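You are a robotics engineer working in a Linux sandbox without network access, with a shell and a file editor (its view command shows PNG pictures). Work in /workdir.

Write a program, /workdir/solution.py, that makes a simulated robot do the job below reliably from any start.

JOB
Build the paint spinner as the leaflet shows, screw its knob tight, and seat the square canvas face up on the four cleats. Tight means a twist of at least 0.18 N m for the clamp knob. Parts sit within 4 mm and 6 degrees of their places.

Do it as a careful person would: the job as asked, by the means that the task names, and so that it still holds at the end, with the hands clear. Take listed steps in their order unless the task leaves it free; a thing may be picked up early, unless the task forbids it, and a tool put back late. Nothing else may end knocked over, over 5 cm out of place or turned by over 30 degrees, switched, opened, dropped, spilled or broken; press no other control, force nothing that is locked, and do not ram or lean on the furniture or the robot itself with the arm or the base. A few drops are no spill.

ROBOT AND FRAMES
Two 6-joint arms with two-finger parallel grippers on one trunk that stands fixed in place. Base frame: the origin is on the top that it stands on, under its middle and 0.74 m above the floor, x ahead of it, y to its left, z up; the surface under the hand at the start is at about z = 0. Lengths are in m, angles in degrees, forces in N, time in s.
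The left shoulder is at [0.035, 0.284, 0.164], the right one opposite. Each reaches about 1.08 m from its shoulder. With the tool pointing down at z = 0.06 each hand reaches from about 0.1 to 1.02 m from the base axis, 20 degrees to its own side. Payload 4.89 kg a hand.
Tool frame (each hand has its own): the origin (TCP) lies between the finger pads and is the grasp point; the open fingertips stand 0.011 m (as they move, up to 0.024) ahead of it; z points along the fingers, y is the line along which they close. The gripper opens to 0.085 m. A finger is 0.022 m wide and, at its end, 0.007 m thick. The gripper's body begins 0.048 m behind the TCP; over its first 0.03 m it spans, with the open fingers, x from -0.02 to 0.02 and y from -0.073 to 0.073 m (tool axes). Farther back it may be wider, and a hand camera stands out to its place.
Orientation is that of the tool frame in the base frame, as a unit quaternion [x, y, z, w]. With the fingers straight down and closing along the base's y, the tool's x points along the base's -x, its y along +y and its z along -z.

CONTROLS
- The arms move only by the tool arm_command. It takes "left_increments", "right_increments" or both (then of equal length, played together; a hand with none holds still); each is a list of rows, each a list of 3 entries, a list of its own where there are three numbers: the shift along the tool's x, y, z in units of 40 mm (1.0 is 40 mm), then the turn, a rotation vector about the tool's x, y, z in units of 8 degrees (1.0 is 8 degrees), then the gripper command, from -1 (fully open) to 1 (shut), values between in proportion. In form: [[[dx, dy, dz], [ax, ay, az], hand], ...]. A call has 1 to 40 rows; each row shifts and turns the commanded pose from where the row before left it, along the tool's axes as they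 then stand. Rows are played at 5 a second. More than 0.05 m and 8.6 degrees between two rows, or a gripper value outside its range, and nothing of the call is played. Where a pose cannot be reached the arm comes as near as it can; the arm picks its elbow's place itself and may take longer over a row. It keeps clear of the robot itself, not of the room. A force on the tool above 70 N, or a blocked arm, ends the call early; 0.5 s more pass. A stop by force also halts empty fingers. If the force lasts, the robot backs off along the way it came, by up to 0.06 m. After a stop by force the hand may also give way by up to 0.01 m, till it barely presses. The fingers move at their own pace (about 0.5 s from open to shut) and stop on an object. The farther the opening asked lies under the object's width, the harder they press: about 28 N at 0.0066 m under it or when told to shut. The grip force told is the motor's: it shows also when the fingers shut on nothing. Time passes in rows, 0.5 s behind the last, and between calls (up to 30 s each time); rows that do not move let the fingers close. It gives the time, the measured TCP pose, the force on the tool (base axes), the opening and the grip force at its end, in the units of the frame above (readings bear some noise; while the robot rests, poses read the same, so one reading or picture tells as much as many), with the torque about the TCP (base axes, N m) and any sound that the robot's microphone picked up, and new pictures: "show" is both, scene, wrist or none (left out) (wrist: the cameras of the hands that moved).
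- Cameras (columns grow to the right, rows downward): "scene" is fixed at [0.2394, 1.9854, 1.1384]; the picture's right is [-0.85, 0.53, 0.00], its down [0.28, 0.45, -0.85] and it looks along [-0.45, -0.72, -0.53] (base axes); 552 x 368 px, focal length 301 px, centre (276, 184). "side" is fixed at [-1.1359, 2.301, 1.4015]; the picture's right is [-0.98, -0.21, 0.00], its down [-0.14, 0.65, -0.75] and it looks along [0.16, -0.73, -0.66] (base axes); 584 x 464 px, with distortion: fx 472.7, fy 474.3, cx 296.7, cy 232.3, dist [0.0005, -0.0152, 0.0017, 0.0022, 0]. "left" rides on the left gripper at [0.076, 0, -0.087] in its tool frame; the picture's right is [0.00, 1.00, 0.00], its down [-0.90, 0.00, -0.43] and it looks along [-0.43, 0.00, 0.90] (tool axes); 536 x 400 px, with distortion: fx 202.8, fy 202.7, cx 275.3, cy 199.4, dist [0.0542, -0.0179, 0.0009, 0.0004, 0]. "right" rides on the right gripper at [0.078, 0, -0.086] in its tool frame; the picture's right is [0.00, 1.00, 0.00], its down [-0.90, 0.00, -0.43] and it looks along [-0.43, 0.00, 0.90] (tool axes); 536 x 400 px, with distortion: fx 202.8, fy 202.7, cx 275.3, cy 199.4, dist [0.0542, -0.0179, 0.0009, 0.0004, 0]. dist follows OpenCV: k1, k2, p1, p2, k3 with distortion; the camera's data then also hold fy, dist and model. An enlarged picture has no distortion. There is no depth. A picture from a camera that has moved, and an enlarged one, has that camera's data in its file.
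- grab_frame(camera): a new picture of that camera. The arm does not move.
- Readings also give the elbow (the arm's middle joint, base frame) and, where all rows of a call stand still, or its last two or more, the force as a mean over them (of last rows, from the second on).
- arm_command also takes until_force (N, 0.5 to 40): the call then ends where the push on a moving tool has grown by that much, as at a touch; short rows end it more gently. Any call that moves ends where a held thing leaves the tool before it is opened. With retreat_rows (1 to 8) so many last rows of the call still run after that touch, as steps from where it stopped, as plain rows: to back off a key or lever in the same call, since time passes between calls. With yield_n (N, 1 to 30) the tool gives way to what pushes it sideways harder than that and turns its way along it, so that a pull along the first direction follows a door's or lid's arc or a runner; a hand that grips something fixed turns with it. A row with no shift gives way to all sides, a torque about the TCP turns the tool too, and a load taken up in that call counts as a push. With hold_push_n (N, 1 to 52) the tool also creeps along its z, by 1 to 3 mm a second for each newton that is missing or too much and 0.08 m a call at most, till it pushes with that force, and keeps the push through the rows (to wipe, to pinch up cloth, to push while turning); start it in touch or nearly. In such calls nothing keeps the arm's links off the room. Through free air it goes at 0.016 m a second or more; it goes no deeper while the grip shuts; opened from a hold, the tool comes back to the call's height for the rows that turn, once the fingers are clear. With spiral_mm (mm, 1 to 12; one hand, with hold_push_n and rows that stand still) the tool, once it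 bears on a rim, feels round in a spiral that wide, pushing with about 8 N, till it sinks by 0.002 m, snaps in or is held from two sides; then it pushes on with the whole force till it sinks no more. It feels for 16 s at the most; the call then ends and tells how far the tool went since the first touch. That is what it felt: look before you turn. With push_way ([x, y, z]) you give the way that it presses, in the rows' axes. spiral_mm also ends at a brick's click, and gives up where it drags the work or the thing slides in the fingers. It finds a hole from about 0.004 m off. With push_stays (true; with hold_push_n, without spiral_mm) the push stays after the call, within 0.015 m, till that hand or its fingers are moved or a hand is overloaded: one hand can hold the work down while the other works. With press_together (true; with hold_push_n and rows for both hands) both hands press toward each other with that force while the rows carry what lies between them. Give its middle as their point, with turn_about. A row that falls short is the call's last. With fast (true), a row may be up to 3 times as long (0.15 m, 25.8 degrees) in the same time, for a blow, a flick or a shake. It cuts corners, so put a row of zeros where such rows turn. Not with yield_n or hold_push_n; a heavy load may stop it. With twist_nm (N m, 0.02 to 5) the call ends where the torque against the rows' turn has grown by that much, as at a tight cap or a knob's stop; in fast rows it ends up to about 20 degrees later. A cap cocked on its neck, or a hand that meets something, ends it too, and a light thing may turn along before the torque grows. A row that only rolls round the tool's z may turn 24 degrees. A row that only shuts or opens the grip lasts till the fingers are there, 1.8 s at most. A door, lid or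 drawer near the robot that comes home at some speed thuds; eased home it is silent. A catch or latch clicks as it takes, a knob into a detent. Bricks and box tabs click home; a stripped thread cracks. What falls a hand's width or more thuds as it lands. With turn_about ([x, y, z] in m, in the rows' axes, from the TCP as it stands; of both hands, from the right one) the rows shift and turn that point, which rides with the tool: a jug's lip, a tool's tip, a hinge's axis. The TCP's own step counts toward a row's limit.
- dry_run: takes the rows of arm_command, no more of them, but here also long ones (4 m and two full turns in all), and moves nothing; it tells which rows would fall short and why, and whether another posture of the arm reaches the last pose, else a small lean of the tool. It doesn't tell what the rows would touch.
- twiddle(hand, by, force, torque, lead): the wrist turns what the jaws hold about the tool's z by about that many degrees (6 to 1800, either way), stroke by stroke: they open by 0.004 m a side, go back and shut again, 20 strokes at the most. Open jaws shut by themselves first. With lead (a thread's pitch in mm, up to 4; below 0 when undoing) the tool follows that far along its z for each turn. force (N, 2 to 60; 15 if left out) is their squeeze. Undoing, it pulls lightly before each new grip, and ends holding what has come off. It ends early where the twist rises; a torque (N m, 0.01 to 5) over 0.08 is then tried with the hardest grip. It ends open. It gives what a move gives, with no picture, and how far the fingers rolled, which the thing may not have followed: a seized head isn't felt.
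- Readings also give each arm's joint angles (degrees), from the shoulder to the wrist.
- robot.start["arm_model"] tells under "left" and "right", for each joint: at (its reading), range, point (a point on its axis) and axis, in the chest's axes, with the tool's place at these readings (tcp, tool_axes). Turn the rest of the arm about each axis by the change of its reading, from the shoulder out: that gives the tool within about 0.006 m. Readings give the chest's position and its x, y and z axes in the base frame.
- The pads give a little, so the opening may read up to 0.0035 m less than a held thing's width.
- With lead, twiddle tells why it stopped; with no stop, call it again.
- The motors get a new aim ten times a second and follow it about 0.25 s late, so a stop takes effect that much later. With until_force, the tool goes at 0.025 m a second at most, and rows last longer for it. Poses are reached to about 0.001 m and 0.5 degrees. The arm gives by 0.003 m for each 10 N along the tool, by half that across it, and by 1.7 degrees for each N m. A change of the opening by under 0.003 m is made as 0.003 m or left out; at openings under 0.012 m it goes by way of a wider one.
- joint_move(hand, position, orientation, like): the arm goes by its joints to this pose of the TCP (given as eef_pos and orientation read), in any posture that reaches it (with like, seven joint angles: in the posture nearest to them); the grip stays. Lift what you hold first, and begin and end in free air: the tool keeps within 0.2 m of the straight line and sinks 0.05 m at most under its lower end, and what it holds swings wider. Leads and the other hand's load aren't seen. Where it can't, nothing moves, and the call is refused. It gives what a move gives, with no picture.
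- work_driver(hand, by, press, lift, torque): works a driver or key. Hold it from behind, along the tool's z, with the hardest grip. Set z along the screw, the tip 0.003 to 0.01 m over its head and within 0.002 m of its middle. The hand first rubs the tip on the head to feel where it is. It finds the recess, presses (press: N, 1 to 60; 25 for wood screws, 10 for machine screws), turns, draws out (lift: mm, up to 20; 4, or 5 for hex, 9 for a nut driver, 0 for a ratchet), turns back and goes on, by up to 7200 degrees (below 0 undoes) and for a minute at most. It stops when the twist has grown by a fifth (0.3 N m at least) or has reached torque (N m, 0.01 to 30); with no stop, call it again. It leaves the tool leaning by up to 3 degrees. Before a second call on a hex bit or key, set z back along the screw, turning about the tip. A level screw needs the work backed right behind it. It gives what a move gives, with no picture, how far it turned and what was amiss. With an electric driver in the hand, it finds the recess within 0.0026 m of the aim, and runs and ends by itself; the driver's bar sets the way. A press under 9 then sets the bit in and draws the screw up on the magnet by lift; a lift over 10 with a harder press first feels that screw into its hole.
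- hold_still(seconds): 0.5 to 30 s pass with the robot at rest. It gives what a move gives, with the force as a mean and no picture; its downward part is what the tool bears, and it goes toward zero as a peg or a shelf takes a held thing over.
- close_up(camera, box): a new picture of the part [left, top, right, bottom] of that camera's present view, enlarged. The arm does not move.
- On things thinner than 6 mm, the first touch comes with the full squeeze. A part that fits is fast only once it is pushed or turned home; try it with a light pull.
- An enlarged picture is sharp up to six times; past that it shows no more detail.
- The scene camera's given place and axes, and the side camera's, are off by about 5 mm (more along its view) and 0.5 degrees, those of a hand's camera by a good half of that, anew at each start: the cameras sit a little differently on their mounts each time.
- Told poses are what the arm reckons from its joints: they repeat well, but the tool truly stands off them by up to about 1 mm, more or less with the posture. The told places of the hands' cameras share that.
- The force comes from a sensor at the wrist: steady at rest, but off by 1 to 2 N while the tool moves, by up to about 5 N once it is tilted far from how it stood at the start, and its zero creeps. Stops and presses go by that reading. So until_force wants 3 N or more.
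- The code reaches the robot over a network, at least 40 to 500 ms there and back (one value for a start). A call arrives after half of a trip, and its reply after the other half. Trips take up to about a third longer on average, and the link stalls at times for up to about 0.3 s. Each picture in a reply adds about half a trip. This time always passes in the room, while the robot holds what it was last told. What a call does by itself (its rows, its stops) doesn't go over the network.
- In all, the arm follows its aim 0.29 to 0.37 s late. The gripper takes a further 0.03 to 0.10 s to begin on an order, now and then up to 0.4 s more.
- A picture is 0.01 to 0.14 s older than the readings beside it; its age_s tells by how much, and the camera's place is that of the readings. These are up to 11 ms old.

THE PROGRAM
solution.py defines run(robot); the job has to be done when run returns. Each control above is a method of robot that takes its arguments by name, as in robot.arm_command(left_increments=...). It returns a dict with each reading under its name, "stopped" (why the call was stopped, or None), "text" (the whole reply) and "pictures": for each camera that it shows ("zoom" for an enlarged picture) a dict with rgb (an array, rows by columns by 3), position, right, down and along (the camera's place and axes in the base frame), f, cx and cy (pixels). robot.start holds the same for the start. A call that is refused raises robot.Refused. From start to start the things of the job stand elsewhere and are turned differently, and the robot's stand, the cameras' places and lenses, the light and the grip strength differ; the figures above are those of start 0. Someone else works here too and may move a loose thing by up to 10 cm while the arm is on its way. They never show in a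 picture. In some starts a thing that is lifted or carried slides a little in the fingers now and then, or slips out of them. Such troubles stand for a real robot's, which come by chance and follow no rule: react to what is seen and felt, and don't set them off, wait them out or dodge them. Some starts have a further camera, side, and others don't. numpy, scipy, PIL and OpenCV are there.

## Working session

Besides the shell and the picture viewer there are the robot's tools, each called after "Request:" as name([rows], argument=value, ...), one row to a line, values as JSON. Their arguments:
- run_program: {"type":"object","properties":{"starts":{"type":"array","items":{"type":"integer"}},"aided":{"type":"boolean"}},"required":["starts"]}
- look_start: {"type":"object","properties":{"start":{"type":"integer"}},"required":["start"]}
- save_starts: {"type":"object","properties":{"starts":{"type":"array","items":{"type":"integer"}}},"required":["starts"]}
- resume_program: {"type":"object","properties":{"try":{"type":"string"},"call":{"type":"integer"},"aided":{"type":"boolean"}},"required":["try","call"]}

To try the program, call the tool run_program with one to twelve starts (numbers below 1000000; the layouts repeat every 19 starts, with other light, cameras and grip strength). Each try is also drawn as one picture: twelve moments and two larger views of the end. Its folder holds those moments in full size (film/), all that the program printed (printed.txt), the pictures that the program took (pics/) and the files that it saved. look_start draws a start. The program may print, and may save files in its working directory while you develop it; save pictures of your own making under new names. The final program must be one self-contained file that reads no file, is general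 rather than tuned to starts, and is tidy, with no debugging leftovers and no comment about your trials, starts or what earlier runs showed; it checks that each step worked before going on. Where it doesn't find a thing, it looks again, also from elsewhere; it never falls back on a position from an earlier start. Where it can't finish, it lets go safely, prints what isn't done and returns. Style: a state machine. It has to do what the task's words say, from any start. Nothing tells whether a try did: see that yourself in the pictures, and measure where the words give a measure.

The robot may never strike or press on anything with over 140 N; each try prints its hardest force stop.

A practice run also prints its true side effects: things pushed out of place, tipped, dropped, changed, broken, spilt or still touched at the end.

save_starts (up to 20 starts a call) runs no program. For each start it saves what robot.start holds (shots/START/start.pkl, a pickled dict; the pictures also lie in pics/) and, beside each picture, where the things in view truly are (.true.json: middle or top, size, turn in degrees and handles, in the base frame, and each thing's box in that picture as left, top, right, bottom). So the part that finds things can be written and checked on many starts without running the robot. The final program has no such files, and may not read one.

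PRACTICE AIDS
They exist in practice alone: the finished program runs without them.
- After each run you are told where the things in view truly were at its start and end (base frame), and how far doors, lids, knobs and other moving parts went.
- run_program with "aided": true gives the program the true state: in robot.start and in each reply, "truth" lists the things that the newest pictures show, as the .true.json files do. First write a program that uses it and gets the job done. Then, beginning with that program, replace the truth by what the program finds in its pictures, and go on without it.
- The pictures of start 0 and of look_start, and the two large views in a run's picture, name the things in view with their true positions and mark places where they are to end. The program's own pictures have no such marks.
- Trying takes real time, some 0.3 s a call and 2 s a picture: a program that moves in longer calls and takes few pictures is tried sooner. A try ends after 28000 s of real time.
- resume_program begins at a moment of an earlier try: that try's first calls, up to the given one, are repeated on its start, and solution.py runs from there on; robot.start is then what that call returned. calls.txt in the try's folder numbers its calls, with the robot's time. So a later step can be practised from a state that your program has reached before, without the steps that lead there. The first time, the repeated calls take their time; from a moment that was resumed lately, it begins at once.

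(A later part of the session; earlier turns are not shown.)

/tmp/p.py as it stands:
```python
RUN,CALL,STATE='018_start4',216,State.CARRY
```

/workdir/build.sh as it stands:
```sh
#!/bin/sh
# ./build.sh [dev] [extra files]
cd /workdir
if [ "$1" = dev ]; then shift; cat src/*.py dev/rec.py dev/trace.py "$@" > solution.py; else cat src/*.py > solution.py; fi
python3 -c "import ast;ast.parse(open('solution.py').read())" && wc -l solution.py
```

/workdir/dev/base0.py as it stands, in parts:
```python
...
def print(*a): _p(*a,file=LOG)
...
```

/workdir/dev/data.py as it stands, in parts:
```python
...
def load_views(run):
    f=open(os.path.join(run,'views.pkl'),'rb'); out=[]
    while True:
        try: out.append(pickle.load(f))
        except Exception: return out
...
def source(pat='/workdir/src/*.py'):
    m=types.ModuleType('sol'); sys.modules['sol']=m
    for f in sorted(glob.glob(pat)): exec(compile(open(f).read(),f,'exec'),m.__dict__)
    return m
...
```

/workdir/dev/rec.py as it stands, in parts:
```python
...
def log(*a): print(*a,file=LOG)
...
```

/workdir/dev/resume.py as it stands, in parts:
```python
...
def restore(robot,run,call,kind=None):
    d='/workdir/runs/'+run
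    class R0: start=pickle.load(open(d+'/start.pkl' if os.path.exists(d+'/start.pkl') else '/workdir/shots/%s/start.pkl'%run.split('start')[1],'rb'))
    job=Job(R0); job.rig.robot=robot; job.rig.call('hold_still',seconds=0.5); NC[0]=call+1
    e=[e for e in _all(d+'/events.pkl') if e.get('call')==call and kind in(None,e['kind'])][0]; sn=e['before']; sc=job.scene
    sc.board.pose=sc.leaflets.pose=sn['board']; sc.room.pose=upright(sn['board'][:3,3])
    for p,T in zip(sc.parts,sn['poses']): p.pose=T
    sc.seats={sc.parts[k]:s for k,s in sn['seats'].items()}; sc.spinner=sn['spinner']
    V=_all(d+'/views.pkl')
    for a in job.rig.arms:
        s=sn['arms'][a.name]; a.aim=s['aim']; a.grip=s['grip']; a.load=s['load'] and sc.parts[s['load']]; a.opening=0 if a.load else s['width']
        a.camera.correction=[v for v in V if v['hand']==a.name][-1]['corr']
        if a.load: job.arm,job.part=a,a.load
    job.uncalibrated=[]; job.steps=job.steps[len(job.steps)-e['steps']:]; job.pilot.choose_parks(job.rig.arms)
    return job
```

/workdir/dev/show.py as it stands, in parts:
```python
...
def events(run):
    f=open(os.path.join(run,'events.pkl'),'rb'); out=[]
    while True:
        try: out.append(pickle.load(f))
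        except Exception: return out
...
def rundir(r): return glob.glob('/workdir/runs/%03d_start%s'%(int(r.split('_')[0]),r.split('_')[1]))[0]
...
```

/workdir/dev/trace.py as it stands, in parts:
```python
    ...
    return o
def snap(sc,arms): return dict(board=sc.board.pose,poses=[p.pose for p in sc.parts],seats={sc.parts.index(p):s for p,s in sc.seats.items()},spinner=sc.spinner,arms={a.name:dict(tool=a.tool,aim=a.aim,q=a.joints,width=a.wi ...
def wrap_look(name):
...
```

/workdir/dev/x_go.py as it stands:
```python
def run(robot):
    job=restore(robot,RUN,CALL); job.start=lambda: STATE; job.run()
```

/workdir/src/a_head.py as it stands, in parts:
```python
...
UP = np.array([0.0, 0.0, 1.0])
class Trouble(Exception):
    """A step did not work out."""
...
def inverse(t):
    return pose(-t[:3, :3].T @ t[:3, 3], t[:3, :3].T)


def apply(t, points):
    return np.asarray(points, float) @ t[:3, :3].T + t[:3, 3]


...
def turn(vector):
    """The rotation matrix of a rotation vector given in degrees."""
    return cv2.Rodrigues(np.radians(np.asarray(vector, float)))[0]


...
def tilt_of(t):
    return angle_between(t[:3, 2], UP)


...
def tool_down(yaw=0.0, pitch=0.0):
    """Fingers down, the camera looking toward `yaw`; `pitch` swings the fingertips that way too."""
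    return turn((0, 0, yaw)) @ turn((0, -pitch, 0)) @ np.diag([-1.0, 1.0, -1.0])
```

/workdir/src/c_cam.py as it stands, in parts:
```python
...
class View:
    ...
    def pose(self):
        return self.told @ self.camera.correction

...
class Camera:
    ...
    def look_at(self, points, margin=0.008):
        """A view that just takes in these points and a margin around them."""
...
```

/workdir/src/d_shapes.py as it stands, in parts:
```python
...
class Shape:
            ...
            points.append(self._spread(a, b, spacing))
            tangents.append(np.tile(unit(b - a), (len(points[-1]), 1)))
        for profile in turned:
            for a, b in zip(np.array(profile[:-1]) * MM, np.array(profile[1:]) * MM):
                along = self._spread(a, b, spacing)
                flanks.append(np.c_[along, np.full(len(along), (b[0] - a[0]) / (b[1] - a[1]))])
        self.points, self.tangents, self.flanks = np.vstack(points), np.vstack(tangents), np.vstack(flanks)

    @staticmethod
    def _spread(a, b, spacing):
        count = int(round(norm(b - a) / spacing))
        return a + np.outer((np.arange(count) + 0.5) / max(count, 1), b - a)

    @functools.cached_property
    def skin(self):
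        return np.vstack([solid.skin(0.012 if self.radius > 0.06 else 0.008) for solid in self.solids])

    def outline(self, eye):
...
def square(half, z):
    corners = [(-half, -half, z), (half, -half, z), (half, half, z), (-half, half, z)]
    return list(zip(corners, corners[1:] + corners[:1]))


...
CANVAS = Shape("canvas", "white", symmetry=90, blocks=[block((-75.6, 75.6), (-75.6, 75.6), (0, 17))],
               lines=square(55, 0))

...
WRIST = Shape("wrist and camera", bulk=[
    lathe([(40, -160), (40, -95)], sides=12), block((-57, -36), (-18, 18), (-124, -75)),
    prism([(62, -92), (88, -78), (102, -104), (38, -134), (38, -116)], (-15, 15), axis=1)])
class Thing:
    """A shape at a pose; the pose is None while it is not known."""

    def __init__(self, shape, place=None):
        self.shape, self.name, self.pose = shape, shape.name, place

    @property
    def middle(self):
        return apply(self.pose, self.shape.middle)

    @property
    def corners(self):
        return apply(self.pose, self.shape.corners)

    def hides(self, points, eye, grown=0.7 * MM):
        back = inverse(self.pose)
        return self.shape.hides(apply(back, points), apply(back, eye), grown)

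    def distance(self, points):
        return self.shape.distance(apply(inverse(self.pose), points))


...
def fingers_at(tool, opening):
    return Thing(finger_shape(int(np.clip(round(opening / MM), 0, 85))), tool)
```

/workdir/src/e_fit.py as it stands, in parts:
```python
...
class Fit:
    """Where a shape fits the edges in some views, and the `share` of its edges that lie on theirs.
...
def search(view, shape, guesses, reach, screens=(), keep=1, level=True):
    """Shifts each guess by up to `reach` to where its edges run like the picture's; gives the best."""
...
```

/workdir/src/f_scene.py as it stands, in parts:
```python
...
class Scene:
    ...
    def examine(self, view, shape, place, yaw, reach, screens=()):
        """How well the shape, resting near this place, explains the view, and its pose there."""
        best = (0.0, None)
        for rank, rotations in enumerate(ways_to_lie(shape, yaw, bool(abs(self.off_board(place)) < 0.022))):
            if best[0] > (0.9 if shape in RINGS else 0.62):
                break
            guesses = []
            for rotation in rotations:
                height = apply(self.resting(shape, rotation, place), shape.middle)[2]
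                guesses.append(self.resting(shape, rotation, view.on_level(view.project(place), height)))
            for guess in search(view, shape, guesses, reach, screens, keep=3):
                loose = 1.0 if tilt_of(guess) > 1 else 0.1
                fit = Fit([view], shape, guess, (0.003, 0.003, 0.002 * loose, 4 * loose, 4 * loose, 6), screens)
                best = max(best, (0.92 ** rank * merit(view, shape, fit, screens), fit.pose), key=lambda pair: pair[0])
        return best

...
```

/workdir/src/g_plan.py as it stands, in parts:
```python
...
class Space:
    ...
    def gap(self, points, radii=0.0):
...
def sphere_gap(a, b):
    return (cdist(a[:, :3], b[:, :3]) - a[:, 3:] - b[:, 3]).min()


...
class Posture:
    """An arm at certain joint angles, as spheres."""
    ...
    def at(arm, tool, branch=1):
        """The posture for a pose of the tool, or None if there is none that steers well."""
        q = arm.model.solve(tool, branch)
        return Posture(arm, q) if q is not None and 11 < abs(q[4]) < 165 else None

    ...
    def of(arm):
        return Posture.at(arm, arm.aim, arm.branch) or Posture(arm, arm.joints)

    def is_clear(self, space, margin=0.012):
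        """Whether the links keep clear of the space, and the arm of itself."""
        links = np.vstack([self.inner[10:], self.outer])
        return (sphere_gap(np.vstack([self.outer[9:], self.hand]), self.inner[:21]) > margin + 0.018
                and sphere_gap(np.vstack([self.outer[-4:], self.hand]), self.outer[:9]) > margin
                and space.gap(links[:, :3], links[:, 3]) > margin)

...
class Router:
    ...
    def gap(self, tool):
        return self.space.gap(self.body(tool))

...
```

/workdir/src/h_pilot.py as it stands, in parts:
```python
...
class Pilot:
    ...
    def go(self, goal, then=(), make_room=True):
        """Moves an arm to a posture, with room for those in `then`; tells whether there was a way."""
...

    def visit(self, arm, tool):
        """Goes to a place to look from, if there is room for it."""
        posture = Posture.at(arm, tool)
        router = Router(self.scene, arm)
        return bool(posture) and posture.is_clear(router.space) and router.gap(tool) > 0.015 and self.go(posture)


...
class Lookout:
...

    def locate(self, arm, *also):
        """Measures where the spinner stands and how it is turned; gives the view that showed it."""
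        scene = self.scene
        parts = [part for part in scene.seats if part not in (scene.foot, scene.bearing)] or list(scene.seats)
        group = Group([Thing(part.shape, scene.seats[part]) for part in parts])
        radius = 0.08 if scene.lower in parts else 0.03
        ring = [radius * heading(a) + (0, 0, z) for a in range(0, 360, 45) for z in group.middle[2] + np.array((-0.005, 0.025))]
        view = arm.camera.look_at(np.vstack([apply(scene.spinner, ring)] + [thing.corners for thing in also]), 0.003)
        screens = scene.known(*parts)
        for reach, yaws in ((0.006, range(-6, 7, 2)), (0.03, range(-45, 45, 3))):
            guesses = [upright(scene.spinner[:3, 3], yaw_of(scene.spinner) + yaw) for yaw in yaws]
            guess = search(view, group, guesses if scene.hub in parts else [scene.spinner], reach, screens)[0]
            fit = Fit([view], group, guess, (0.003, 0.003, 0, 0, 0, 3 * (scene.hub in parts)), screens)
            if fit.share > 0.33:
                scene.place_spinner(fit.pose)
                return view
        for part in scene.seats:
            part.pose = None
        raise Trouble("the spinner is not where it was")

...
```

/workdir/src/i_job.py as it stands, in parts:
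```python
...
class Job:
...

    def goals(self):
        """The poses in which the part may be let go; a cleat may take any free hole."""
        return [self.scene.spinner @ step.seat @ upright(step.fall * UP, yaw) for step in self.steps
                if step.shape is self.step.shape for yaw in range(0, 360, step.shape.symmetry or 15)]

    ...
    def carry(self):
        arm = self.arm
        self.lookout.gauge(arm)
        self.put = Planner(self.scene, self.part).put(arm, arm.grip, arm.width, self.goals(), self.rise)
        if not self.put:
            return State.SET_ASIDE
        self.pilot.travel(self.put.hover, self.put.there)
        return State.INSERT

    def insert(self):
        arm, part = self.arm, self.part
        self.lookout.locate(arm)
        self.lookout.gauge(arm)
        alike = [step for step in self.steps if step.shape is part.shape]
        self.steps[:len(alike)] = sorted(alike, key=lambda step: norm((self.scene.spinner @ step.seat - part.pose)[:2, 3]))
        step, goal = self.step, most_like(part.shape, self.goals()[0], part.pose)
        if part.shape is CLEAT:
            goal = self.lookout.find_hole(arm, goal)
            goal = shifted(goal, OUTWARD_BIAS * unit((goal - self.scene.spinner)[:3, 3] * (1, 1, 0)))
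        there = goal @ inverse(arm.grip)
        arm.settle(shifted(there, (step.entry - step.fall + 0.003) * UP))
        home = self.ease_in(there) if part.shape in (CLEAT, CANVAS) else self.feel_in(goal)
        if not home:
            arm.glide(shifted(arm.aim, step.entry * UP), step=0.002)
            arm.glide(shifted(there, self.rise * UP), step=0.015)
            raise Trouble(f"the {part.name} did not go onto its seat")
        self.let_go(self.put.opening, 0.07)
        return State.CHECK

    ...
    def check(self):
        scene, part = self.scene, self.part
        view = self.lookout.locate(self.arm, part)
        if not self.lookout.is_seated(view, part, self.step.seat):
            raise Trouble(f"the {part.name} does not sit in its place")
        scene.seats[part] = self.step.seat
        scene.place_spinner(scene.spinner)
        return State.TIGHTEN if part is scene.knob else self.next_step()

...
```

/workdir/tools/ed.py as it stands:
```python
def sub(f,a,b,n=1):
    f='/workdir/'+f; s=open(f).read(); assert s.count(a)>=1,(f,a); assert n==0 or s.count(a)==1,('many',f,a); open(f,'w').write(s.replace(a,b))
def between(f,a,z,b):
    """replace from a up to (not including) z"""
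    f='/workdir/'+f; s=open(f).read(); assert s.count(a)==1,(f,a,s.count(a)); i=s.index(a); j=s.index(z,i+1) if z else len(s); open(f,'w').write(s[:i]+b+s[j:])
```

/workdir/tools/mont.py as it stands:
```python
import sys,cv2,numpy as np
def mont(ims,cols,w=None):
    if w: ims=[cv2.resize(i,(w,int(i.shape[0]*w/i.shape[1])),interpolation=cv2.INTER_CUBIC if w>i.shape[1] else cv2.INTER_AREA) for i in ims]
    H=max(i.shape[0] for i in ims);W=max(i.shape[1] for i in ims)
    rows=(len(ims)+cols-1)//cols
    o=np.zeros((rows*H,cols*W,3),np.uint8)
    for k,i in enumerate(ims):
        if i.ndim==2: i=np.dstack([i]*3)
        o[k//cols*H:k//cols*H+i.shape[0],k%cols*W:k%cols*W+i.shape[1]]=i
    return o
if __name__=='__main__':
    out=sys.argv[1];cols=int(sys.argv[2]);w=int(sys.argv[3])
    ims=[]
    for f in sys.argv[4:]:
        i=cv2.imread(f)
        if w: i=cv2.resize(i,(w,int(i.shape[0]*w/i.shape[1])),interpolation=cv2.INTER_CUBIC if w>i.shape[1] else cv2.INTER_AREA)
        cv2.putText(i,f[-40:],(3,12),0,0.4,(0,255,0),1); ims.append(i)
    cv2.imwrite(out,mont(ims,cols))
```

View /tmp/m.png

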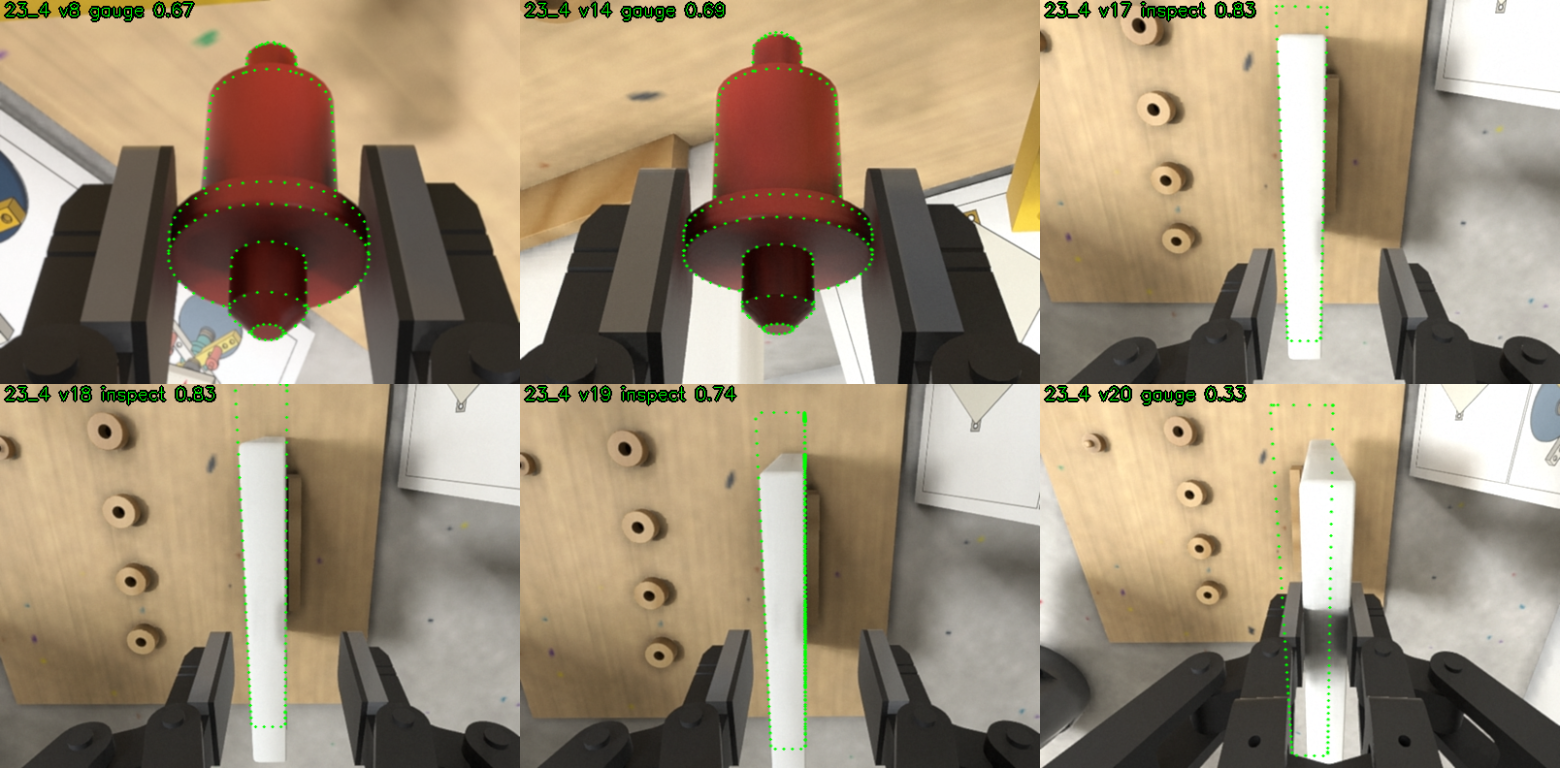

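```bash
cd /workdir; cat > /tmp/e.py <<'EOF'
from ed import *
sub('src/d_shapes.py','''               lines=square(55, 0))''','''               lines=square(55, 0)      # the short edges count several times, for the view along the face
               + 4 * [((x, y, 0), (x, y, 17)) for x in (-75.6, 75.6) for y in (-75.6, 75.6)])''')
sub('src/f_scene.py','loose = 1.0 if tilt_of(guess) > 1 else 0.1','loose = 1.0 if tilt_of(guess) > 1 and shape is not CANVAS else 0.1')
sub('src/h_pilot.py','''    def visit(self, arm, tool):''','''    def visit(self, arm, tool, make_room=True):''')
sub('src/h_pilot.py','''        return bool(posture) and posture.is_clear(router.space) and router.gap(tool) > 0.015 and self.go(posture)''',
'''        return (bool(posture) and posture.is_clear(router.space) and router.gap(tool) > 0.015
                and self.go(posture, make_room=make_room))''')
between('src/h_pilot.py','''    @staticmethod
    def gauge(arm):''','    def locate(','''    def watch(self, arm):
        """Brings a hand's camera to where it overlooks the spinner, while the other hand stays."""
        middle, other = self.scene.spinner[:3, 3] + 0.1 * UP, Posture.of(arm.other)
        for distance, pitch in ((0.22, 20), (0.28, 20), (0.28, 0), (0.3, 40)):
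            rotations = [tool_down(yaw, pitch) for yaw in range(0, 360, 30)]
            postures = [Posture.at(arm, pose(middle - r @ (0.042, 0, distance), r)) for r in rotations]
            for posture in sorted(filter(None, postures), key=lambda posture: posture.strain):
                eye = apply(posture.tool, arm.camera.mount[:3, 3])
                sight = np.c_[np.linspace(eye, middle, 8), np.linspace(0, 0.07, 8)][:-2]
                if sphere_gap(sight, other.spheres) > 0 and self.pilot.visit(arm, posture.tool, make_room=False):
                    return
        raise Trouble(f"the {arm.name} hand finds no place from which to watch")

    @staticmethod
    def gauge(arm, watcher):
        """Measures how the held part lies between the fingers, with the camera of the watching hand."""
        part, tool = arm.load, arm.tool
        near = part.corners.clip(tool[:3, 3] - 0.09, tool[:3, 3] + 0.09)
        view = watcher.camera.look_at(near, 0.006) if watcher is arm else watcher.camera.look_at(part.corners, 0.015)
        screens = [fingers_at(tool, arm.width), Thing(WRIST, tool)] * (watcher is not arm)
        pads = tool @ pose((0, 0, 0.015))
        best = None
        for reach, angles in ((0, ()), (0.008, (0,)), (0.015, range(-30, 31, 3))):
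            guesses = [pads @ pose(rotation=turn((0, angle, 0))) @ inverse(pads) @ part.pose for angle in angles]
            guess = search(view, part.shape, guesses, reach, screens, level=watcher is not arm)[0] if reach else part.pose
            fit = Fit([view], part.shape, guess, (0.002, 0.001, 0.002, 1, 3, 1), screens, axes=tool[:3, :3])
            best = fit if best is None or fit.share > best.share + 0.05 else best
            if reach and best.share > 0.6:
                break
        if best.share < 0.35:
            raise Trouble(f"the {part.name} does not lie in the fingers as it should")
        part.pose, arm.grip = best.pose, inverse(tool) @ best.pose

''')
sub('src/i_job.py','''        self.lookout.gauge(arm)
        self.put = Planner''','''        if self.watcher is arm:
            self.lookout.gauge(arm, arm)
        self.put = Planner''')
sub('src/i_job.py','''        self.lookout.locate(arm)
        self.lookout.gauge(arm)
''','''        if self.watcher is not arm:
            self.lookout.watch(self.watcher)
        self.lookout.locate(self.watcher)
        self.lookout.gauge(arm, self.watcher)
''')
sub('src/i_job.py','view = self.lookout.locate(self.arm, part)','view = self.lookout.locate(self.watcher, part)')
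sub('src/i_job.py','''    def goals(self):''','''    @property
    def watcher(self):
        """The hand whose camera guides the part; its own would see the canvas only edge on."""
        return self.arm.other if self.part.shape is CANVAS else self.arm

    def goals(self):''')
EOF
PYTHONPATH=tools python3 /tmp/e.py; echo "RUN,CALL,STATE='023_start4',307,State.PLAN" > /tmp/p.py; sed -i "s/a.camera.correction=\[v for v in V if v\['hand'\]==a.name\]\[-1\]\['corr'\]/a.camera.correction=sn['arms'][a.name].get('corr',([np.eye(4)]+[v['corr'] for v in V if v['hand']==a.name])[-1])/" dev/resume.py; sed -i "s/dict(tool=a.tool,aim=a.aim/dict(corr=a.camera.correction,tool=a.tool,aim=a.aim/" dev/trace.py; ./build.sh dev dev/resume.py /tmp/p.py dev/x_go.py; sed -n '300,312p' runs/023_start4/calls.txt | cut -c1-150
```

```text
1985 solution.py
300 790.7 s arm_command
301 792.4 s arm_command
302 794.2 s arm_command
303 795.9 s arm_command
304 797.7 s arm_command
305 798.9 s arm_command
306 801.0 s arm_command
307 801.2 s close_up
308 802.6 s arm_command
309 806.6 s arm_command
310 806.7 s close_up
311 807.9 s arm_command
312 808.9 s arm_command
```

Request:
resume_program(try="023_start4", call=307, aided=true)

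```text
start 4: the program ran to its end; ended at 899 s after 54 calls; force stops 0; side effects: sp canvas is still touched; picture: runs/024_start4/film.png
truly, at the start (base frame, m): spinner foot middle [0.32, 0.065, 0.037], turned -90.0 degrees; thrust bearing middle [0.238, 0.192, 0.014], turned -71.0 degrees; spinner hub middle [0.204, 0.37, 0.039], turned -35.0 degrees; lower arm middle [0.346, 0.432, 0.015], turned 75.0 degrees; upper arm middle [0.445, 0.376, 0.015], turned -86.0 degrees; brass washer middle [0.245, -0.115, 0.019], turned -90.0 degrees; canvas cleat middle [0.461, 0.167, 0.033], turned -105.0 degrees; canvas cleat middle [0.402, -0.254, 0.033], turned 4.0 degrees; canvas cleat middle [0.494, -0.184, 0.033], turned -19.0 degrees; canvas cleat middle [0.375, -0.308, 0.033], turned 175.0 degrees; square canvas middle [0.44, -0.185, 0.085], turned -90.0 degrees; clamp knob middle [0.206, 0.042, 0.017], turned -63.0 degrees; mailer leaflet middle [0.624, 0.585, 0.133], turned -90.0 degrees; spinner leaflet middle [0.63, 0.065, 0.133], turned -90.0 degrees; spinner board middle [0.355, 0.065, 0.017], turned -90.0 degrees
truly, at the end (base frame, m): spinner foot middle [0.32, 0.065, 0.037], turned -90.0 degrees; thrust bearing middle [0.319, 0.065, 0.038], turned -34.0 degrees; spinner hub middle [0.32, 0.065, 0.073], turned 155.0 degrees; lower arm middle [0.32, 0.064, 0.081], turned 66.0 degrees; upper arm middle [0.32, 0.064, 0.081], turned -24.0 degrees; canvas cleat middle [0.348, 0.127, 0.1], turned 111.0 degrees; canvas cleat middle [0.259, -0.093, 0.021], turned -69.0 degrees; canvas cleat middle [0.153, -0.01, 0.012], turned -144.0 degrees; square canvas middle [0.314, 0.062, 0.159], turned -160.0 degrees; clamp knob middle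 [0.32, 0.065, 0.099], turned -142.0 degrees; spinner board middle [0.355, 0.065, 0.017], turned -90.0 degrees; spinner leaflet middle [0.63, 0.065, 0.133], turned -90.0 degrees
INSERT: the canvas does not lie in the fingers as it should
INSERT: the canvas did not go onto its seat
INSERT: the canvas did not go onto its seat
INSERT: the right hand finds no place from which to watch
INSERT: the right hand finds no place from which to watch
INSERT: the right hand finds no place from which to watch
INSERT: the right hand finds no place from which to watch
INSERT: the right hand finds no place from which to watch
INSERT: the right hand finds no place from which to watch
INSERT: the right hand finds no place from which to watch
INSERT: the right hand finds no place from which to watch
Not done: canvas
```

```bash
cd /workdir; cat runs/024*/log.txt | cut -c1-200 | head -70
```

```text
  #1 hold_st right {'seconds': 0.5} [0.3649, -0.4129, 0.5241] F [0.4, -0.6, -0.5] w 0.0372  
PLAN canvas #308 t802 cpu1
    plan left  cost 0.3+8.0 lean 0/90 w 17 [ 47.  33.  74. 107.  91. -43.] [ 52.  62.  50.  22. 112. -90.]
APPROACH canvas #308 t802 cpu1
    inspect v0 sh 0.75 True canvas [ 439.7 -184.3   84.5] t90 y-90 | err [-0.3  0.7 -0.5] t90 y-90.0 
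GRASP canvas #311 t808 cpu1
  #313 arm_com left {'until_force': 5} [0.4491, -0.1851, 0.1636] F [-0.5, -0.5, -0.7] w 0.0365  
  #315 arm_com left {'until_force': 12} [0.4486, -0.1849, 0.214] F [-0.9, 0.1, -1.7] w 0.0167  
CARRY canvas #315 t817 cpu1
INSERT canvas #317 t827 cpu1
    locate v1 sh 0.56  hub [321.   65.2  72.7] t0 y61 | err [ 1.   0.2 -0.3] t0 y149.0 
    gauge v2 sh 0.30 EXC canvas [320.1  63.7 163.3] t0 y-165 | err [0.1 0.7 6.3] t1 y-164.0 d [0. 0. 0.] r [0. 0. 0.] w 16.7
TROUBLE insert the canvas does not lie in the fingers as it should
RECOVER canvas #320 t836 cpu1
  #321 hold_st right {'seconds': 1.0} [0.4814, 0.0651, 0.366] F [0.9, -0.8, -1.1] w 0.0372  
CARRY canvas #321 t838 cpu1
INSERT canvas #322 t839 cpu1
    locate v3 sh 0.57  hub [320.8  65.3  72.7] t0 y61 | err [ 0.8  0.3 -0.3] t0 y149.0 
    gauge v4 sh 0.47  canvas [327.2  66.2 164.3] t2 y-164 | err [7.2 2.2 6.3] t1 y-164.0 d [ 6.9  0.5 -0.3] r [ 0.4 -0.7 -1.8] w 16.7
      feel [334.1 -13.4 129.3] [-3.25  1.16 -2.96]
      feel [334.4 -13.1 128.5] [-3.31  1.33 -1.58]
      feel [334.3 -12.9 127.9] [-3.16  1.55 -0.68]
TROUBLE insert the canvas did not go onto its seat
RECOVER canvas #332 t852 cpu2
  #333 hold_st right {'seconds': 1.0} [0.4825, 0.0653, 0.3659] F [0.7, -0.9, -1.4] w 0.0372  
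CARRY canvas #333 t854 cpu2
INSERT canvas #334 t855 cpu2
    locate v5 sh 0.48  hub [320.5  65.5  72.7] t0 y65 | err [ 0.5  0.5 -0.3] t0 y154.0 
    gauge v6 sh 0.45  canvas [319.6  65.  164.9] t1 y-164 | err [6.6 2.  5.9] t2 y-164.0 d [-0.6 -0.   0.6] r [ 0.6 -0.1 -0.6] w 16.7
      feel [340.5 -12.1 130. ] [-3.11  0.78 -1.02]
      feel [340.6 -11.8 129.4] [-3.1   0.99 -0.21]
      feel [340.5 -11.5 128.8] [-2.95  1.01  0.51]
      feel [340.4 -11.4 127.7] [-2.77  0.68  1.65]
TROUBLE insert the canvas did not go onto its seat
RECOVER canvas #344 t868 cpu2
  #345 hold_st right {'seconds': 1.0} [0.4825, 0.0653, 0.3659] F [0.4, -1.1, -1.1] w 0.0372  
CARRY canvas #345 t870 cpu2
INSERT canvas #347 t879 cpu2
TROUBLE insert the right hand finds no place from which to watch
RECOVER canvas #347 t879 cpu2
  #348 hold_st right {'seconds': 1.0} [0.3642, -0.4136, 0.5231] F [0.6, -0.3, -1.0] w 0.0372  
CARRY canvas #348 t881 cpu2
INSERT canvas #349 t882 cpu2
TROUBLE insert the right hand finds no place from which to watch
RECOVER canvas #349 t882 cpu2
  #350 hold_st right {'seconds': 1.0} [0.3643, -0.4136, 0.5231] F [0.7, 0.2, -0.8] w 0.0372  
CARRY canvas #350 t884 cpu2
INSERT canvas #351 t885 cpu2
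TROUBLE insert the right hand finds no place from which to watch
RECOVER canvas #351 t885 cpu3
  #352 hold_st right {'seconds': 1.0} [0.3643, -0.4136, 0.5231] F [0.7, 0.2, -1.0] w 0.0372  
CARRY canvas #352 t886 cpu3
INSERT canvas #353 t888 cpu3
TROUBLE insert the right hand finds no place from which to watch
RECOVER canvas #353 t888 cpu3
  #354 hold_st right {'seconds': 1.0} [0.3643, -0.4136, 0.5231] F [0.5, 0.1, -0.9] w 0.0372  
CARRY canvas #354 t889 cpu3
INSERT canvas #355 t890 cpu3
TROUBLE insert the right hand finds no place from which to watch
RECOVER canvas #355 t890 cpu3
  #356 hold_st right {'seconds': 1.0} [0.3643, -0.4136, 0.5231] F [0.6, 0.4, -0.4] w 0.0372  
CARRY canvas #356 t892 cpu3
INSERT canvas #357 t893 cpu3
TROUBLE insert the right hand finds no place from which to watch
RECOVER canvas #357 t893 cpu3
  #358 hold_st right {'seconds': 1.0} [0.3643, -0.4136, 0.5231] F [0.5, 0.2, -0.9] w 0.0372  
CARRY canvas #358 t895 cpu3
INSERT canvas #359 t896 cpu3
TROUBLE insert the right hand finds no place from which to watch
RECOVER canvas #359 t896 cpu3
```

```bash
cd /workdir; python3 dev/show.py 24_4:1,2,4,6 2x750; ls runs/024_start4/film
```

```text
00_629s.png
01_662s.png
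02_662s.png
03_705s.png
04_748s.png
05_748s.png
06_787s.png
07_787s.png
08_836s.png
09_881s.png
10_881s.png
11_899s.png
```

View /tmp/m.png

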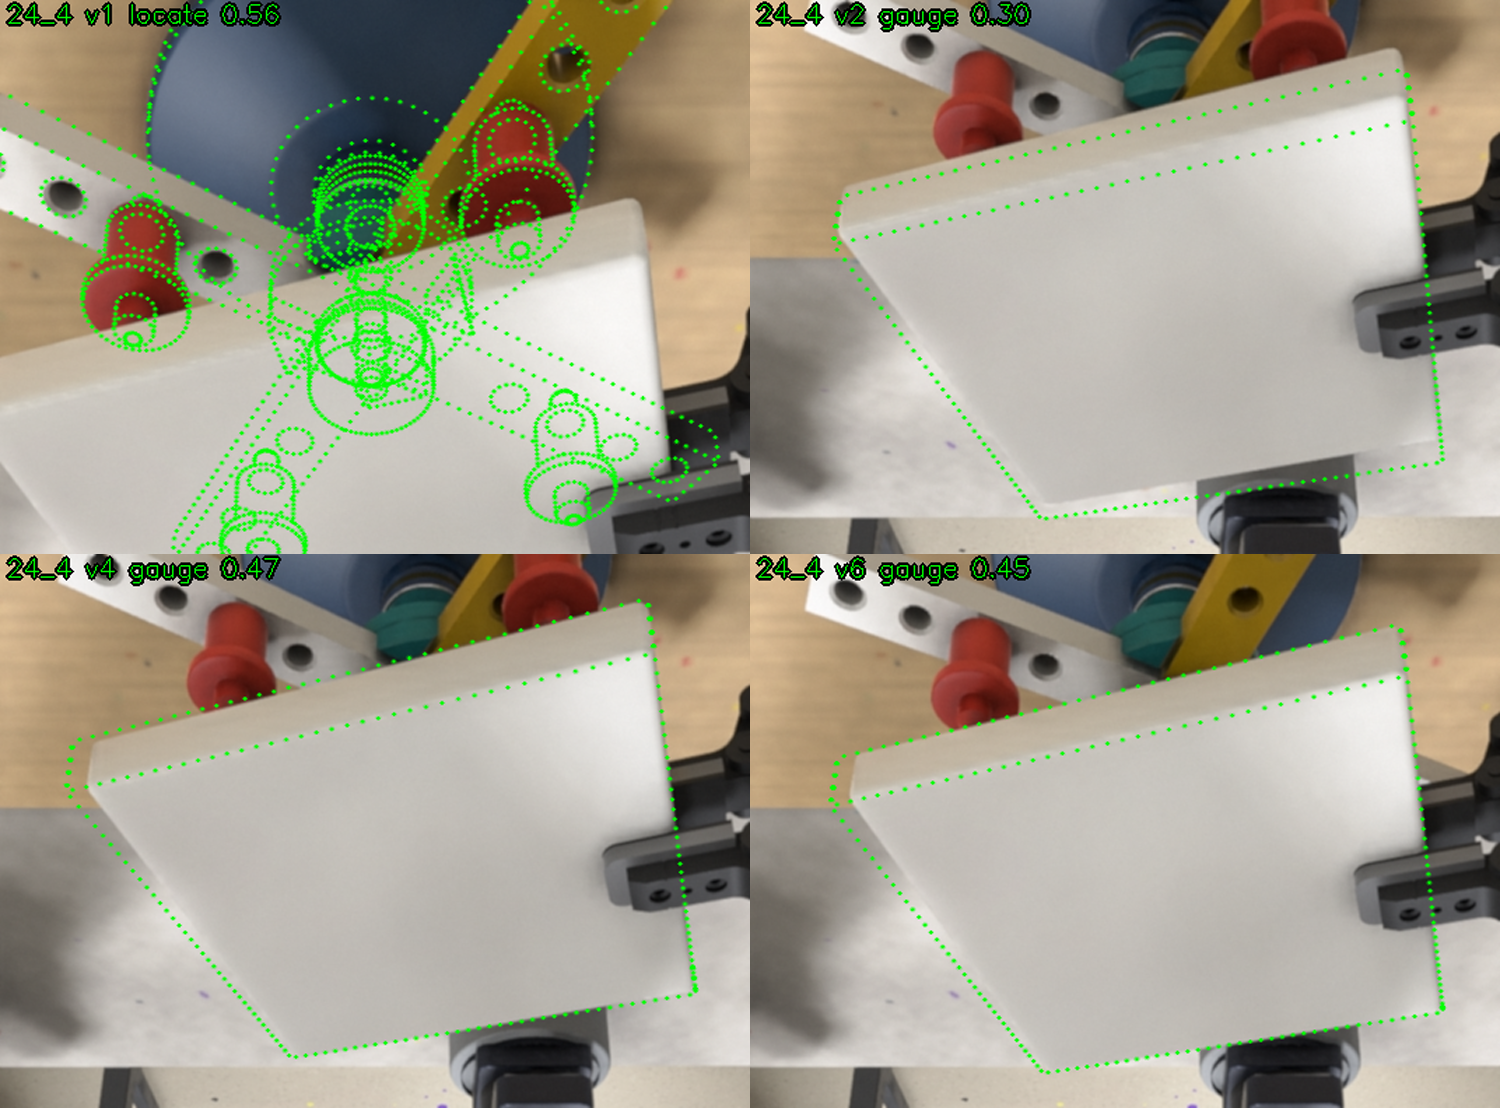

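```bash
cd /workdir; export OMP_NUM_THREADS=1; python3 - <<'EOF'
import sys; sys.path.insert(0,'dev')
from show import *
S=source()
for e in events(rundir('24_4')):
    if 'call' in e and e['call']>=330 and e['call']<350:
        a=e['before']['arms']['left']; print(e['kind'],e['call'],(a['tool'][:3,3]*1e3).round(),a['tool'][:3,2].round(2),a['tool'][:3,1].round(2),a['q'].round())
EOF
python3 tools/mont.py /tmp/m.png 2 700 runs/024_start4/film/08* runs/024_start4/film/09*; sed -n '338,349p' runs/024_start4/calls.txt
```

```text
RECOVER 332 [334. -13. 158.] [-0.26  0.96  0.01] [-0.04 -0.   -1.  ] [ 53.  59.  50.  18. 112. -92.]
CARRY 333 [334. -13. 158.] [-0.26  0.96  0.01] [-0.04 -0.   -1.  ] [ 53.  59.  50.  18. 112. -92.]
INSERT 334 [334. -13. 158.] [-0.26  0.96  0.01] [-0.04 -0.   -1.  ] [ 53.  59.  50.  18. 112. -92.]
RECOVER 344 [340. -12. 159.] [-0.34  0.94 -0.01] [-0.04 -0.02 -1.  ] [ 51.  60.  48.  18. 109. -92.]
CARRY 345 [341. -12. 159.] [-0.34  0.94 -0.01] [-0.04 -0.02 -1.  ] [ 51.  60.  48.  18. 109. -92.]
INSERT 347 [341. -12. 159.] [-0.34  0.94 -0.01] [-0.04 -0.02 -1.  ] [ 51.  60.  48.  18. 109. -92.]
RECOVER 347 [341. -12. 159.] [-0.34  0.94 -0.01] [-0.04 -0.02 -1.  ] [ 51.  60.  48.  18. 109. -92.]
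CARRY 348 [341. -12. 159.] [-0.34  0.94 -0.01] [-0.04 -0.02 -1.  ] [ 51.  60.  48.  18. 109. -92.]
INSERT 349 [341. -12. 159.] [-0.34  0.94 -0.01] [-0.04 -0.02 -1.  ] [ 51.  60.  48.  18. 109. -92.]
RECOVER 349 [341. -12. 159.] [-0.34  0.94 -0.01] [-0.04 -0.02 -1.  ] [ 51.  60.  48.  18. 109. -92.]
338 857.9 s arm_command
339 859.7 s arm_command
340 861.4 s arm_command
341 863.2 s arm_command
342 864.9 s arm_command
343 866.7 s arm_command
344 867.9 s arm_command
345 869.6 s hold_still
346 878.4 s arm_command
347 879.4 s arm_command
348 881.1 s hold_still
349 882.1 s arm_command
```

View /tmp/m.png

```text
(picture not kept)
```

```bash
cd /workdir; export OMP_NUM_THREADS=1; python3 - <<'EOF'
import sys; sys.path.insert(0,'dev')
from show import *
for v in load_views(rundir('24_4')): print(v['i'],v['call'],[(t['centre'],t['tilt']) for t in v['truth'] if 'cleat' in t['name']])
EOF
cat > dev/x_look.py <<'EOF'
def run(robot):
    def shot(k):
        r=robot.grab_frame(camera='left'); cv2.imwrite('s%02d.png'%k,r['pictures']['left']['rgb'][...,::-1])
        log(k,[(t['centre'],t['tilt']) for t in r.get('truth',[]) if 'cleat' in t['name'] or 'hub' in t['name']])
    shot(0)
    r=robot.arm_command(left_increments=[[[0,-0.05,0],[0,0,0],1]]*5); log(r['left_eef_pos'],r['left_contact_force']); shot(1)
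    r=robot.arm_command(left_increments=[[[0,-0.27,0],[0,0,0],1]]*2); log(r['left_eef_pos'],r['left_contact_force']); shot(2)
EOF
./build.sh dev dev/x_look.py
```

```text
0 311 [([0.354, 0.125, 0.1], 0), ([0.285, 0.004, 0.1], 0), ([0.381, 0.03, 0.1], 0), ([0.26, 0.1, 0.1], 0)]
1 319 [([0.354, 0.125, 0.1], 0), ([0.285, 0.004, 0.1], 0), ([0.381, 0.03, 0.1], 0), ([0.26, 0.1, 0.1], 0)]
2 320 [([0.354, 0.125, 0.1], 0), ([0.285, 0.004, 0.1], 0), ([0.381, 0.03, 0.1], 0), ([0.26, 0.1, 0.1], 0)]
3 324 [([0.354, 0.125, 0.1], 0), ([0.285, 0.004, 0.1], 0), ([0.381, 0.03, 0.1], 0), ([0.26, 0.1, 0.1], 0)]
4 325 [([0.354, 0.125, 0.1], 0), ([0.285, 0.004, 0.1], 0), ([0.381, 0.03, 0.1], 0), ([0.26, 0.1, 0.1], 0)]
5 336 [([0.349, 0.127, 0.1], 0), ([0.259, -0.093, 0.021], 80), ([0.153, -0.01, 0.012], 80), ([0.258, 0.093, 0.1], 0)]
6 337 [([0.349, 0.127, 0.1], 0), ([0.259, -0.093, 0.021], 80), ([0.153, -0.01, 0.012], 80), ([0.258, 0.093, 0.1], 0)]
1968 solution.py
```

Request:
resume_program(try="024_start4", call=330, aided=true)

```text
start 4: the program ran to its end; ended at 853 s after 5 calls; force stops 0; side effects: sp canvas is still touched; picture: runs/025_start4/film.png
truly, at the start (base frame, m): spinner foot middle [0.32, 0.065, 0.037], turned -90.0 degrees; thrust bearing middle [0.238, 0.192, 0.014], turned -71.0 degrees; spinner hub middle [0.204, 0.37, 0.039], turned -35.0 degrees; lower arm middle [0.346, 0.432, 0.015], turned 75.0 degrees; upper arm middle [0.445, 0.376, 0.015], turned -86.0 degrees; brass washer middle [0.245, -0.115, 0.019], turned -90.0 degrees; canvas cleat middle [0.461, 0.167, 0.033], turned -105.0 degrees; canvas cleat middle [0.402, -0.254, 0.033], turned 4.0 degrees; canvas cleat middle [0.494, -0.184, 0.033], turned -19.0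 degrees; canvas cleat middle [0.375, -0.308, 0.033], turned 175.0 degrees; square canvas middle [0.44, -0.185, 0.085], turned -90.0 degrees; clamp knob middle [0.206, 0.042, 0.017], turned -63.0 degrees; mailer leaflet middle [0.624, 0.585, 0.133], turned -90.0 degrees; spinner leaflet middle [0.63, 0.065, 0.133], turned -90.0 degrees; spinner board middle [0.355, 0.065, 0.017], turned -90.0 degrees
truly, at the end (base frame, m): spinner foot middle [0.32, 0.065, 0.037], turned -90.0 degrees; thrust bearing middle [0.319, 0.065, 0.038], turned -35.0 degrees; spinner hub middle [0.32, 0.065, 0.073], turned 156.0 degrees; lower arm middle [0.32, 0.065, 0.081], turned 67.0 degrees; upper arm middle [0.321, 0.065, 0.081], turned -23.0 degrees; brass washer middle [0.321, 0.065, 0.089], turned -125.0 degrees; canvas cleat middle [0.347, 0.129, 0.1], turned 112.0 degrees; canvas cleat middle [0.259, -0.093, 0.021], turned -69.0 degrees; canvas cleat middle [0.153, -0.01, 0.012], turned -144.0 degrees; canvas cleat middle [0.257, 0.092, 0.1], turned 21.0 degrees; square canvas middle [0.315, 0.063, 0.16], turned -165.0 degrees; clamp knob middle [0.32, 0.065, 0.099], turned -140.0 degrees; spinner board middle [0.355, 0.065, 0.017], turned -90.0 degrees; spinner leaflet middle [0.63, 0.065, 0.133], turned -90.0 degrees
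```

```bash
cd /workdir; d=$(ls -d runs/* | tail -1); echo $d; cat $d/log.txt | cut -c1-260; python3 tools/mont.py /tmp/m.png 3 536 $d/s0*.png
```

```text
runs/025_start4
0 [([0.32, 0.066, 0.073], 3), ([0.348, 0.129, 0.098], 2), ([0.259, -0.093, 0.021], 80), ([0.153, -0.01, 0.012], 80), ([0.255, 0.103, 0.101], 22)]
[0.3343, -0.0129, 0.137] [-3.4, 0.1, -4.1]
1 [([0.32, 0.065, 0.073], 0), ([0.347, 0.129, 0.1], 0), ([0.259, -0.093, 0.021], 80), ([0.153, -0.01, 0.012], 80), ([0.257, 0.092, 0.1], 0)]
[0.3354, -0.0127, 0.1589] [-3.6, -0.5, -3.9]
2 [([0.32, 0.065, 0.073], 0), ([0.347, 0.129, 0.1], 0), ([0.259, -0.093, 0.021], 80), ([0.153, -0.01, 0.012], 80), ([0.257, 0.092, 0.1], 0)]
```

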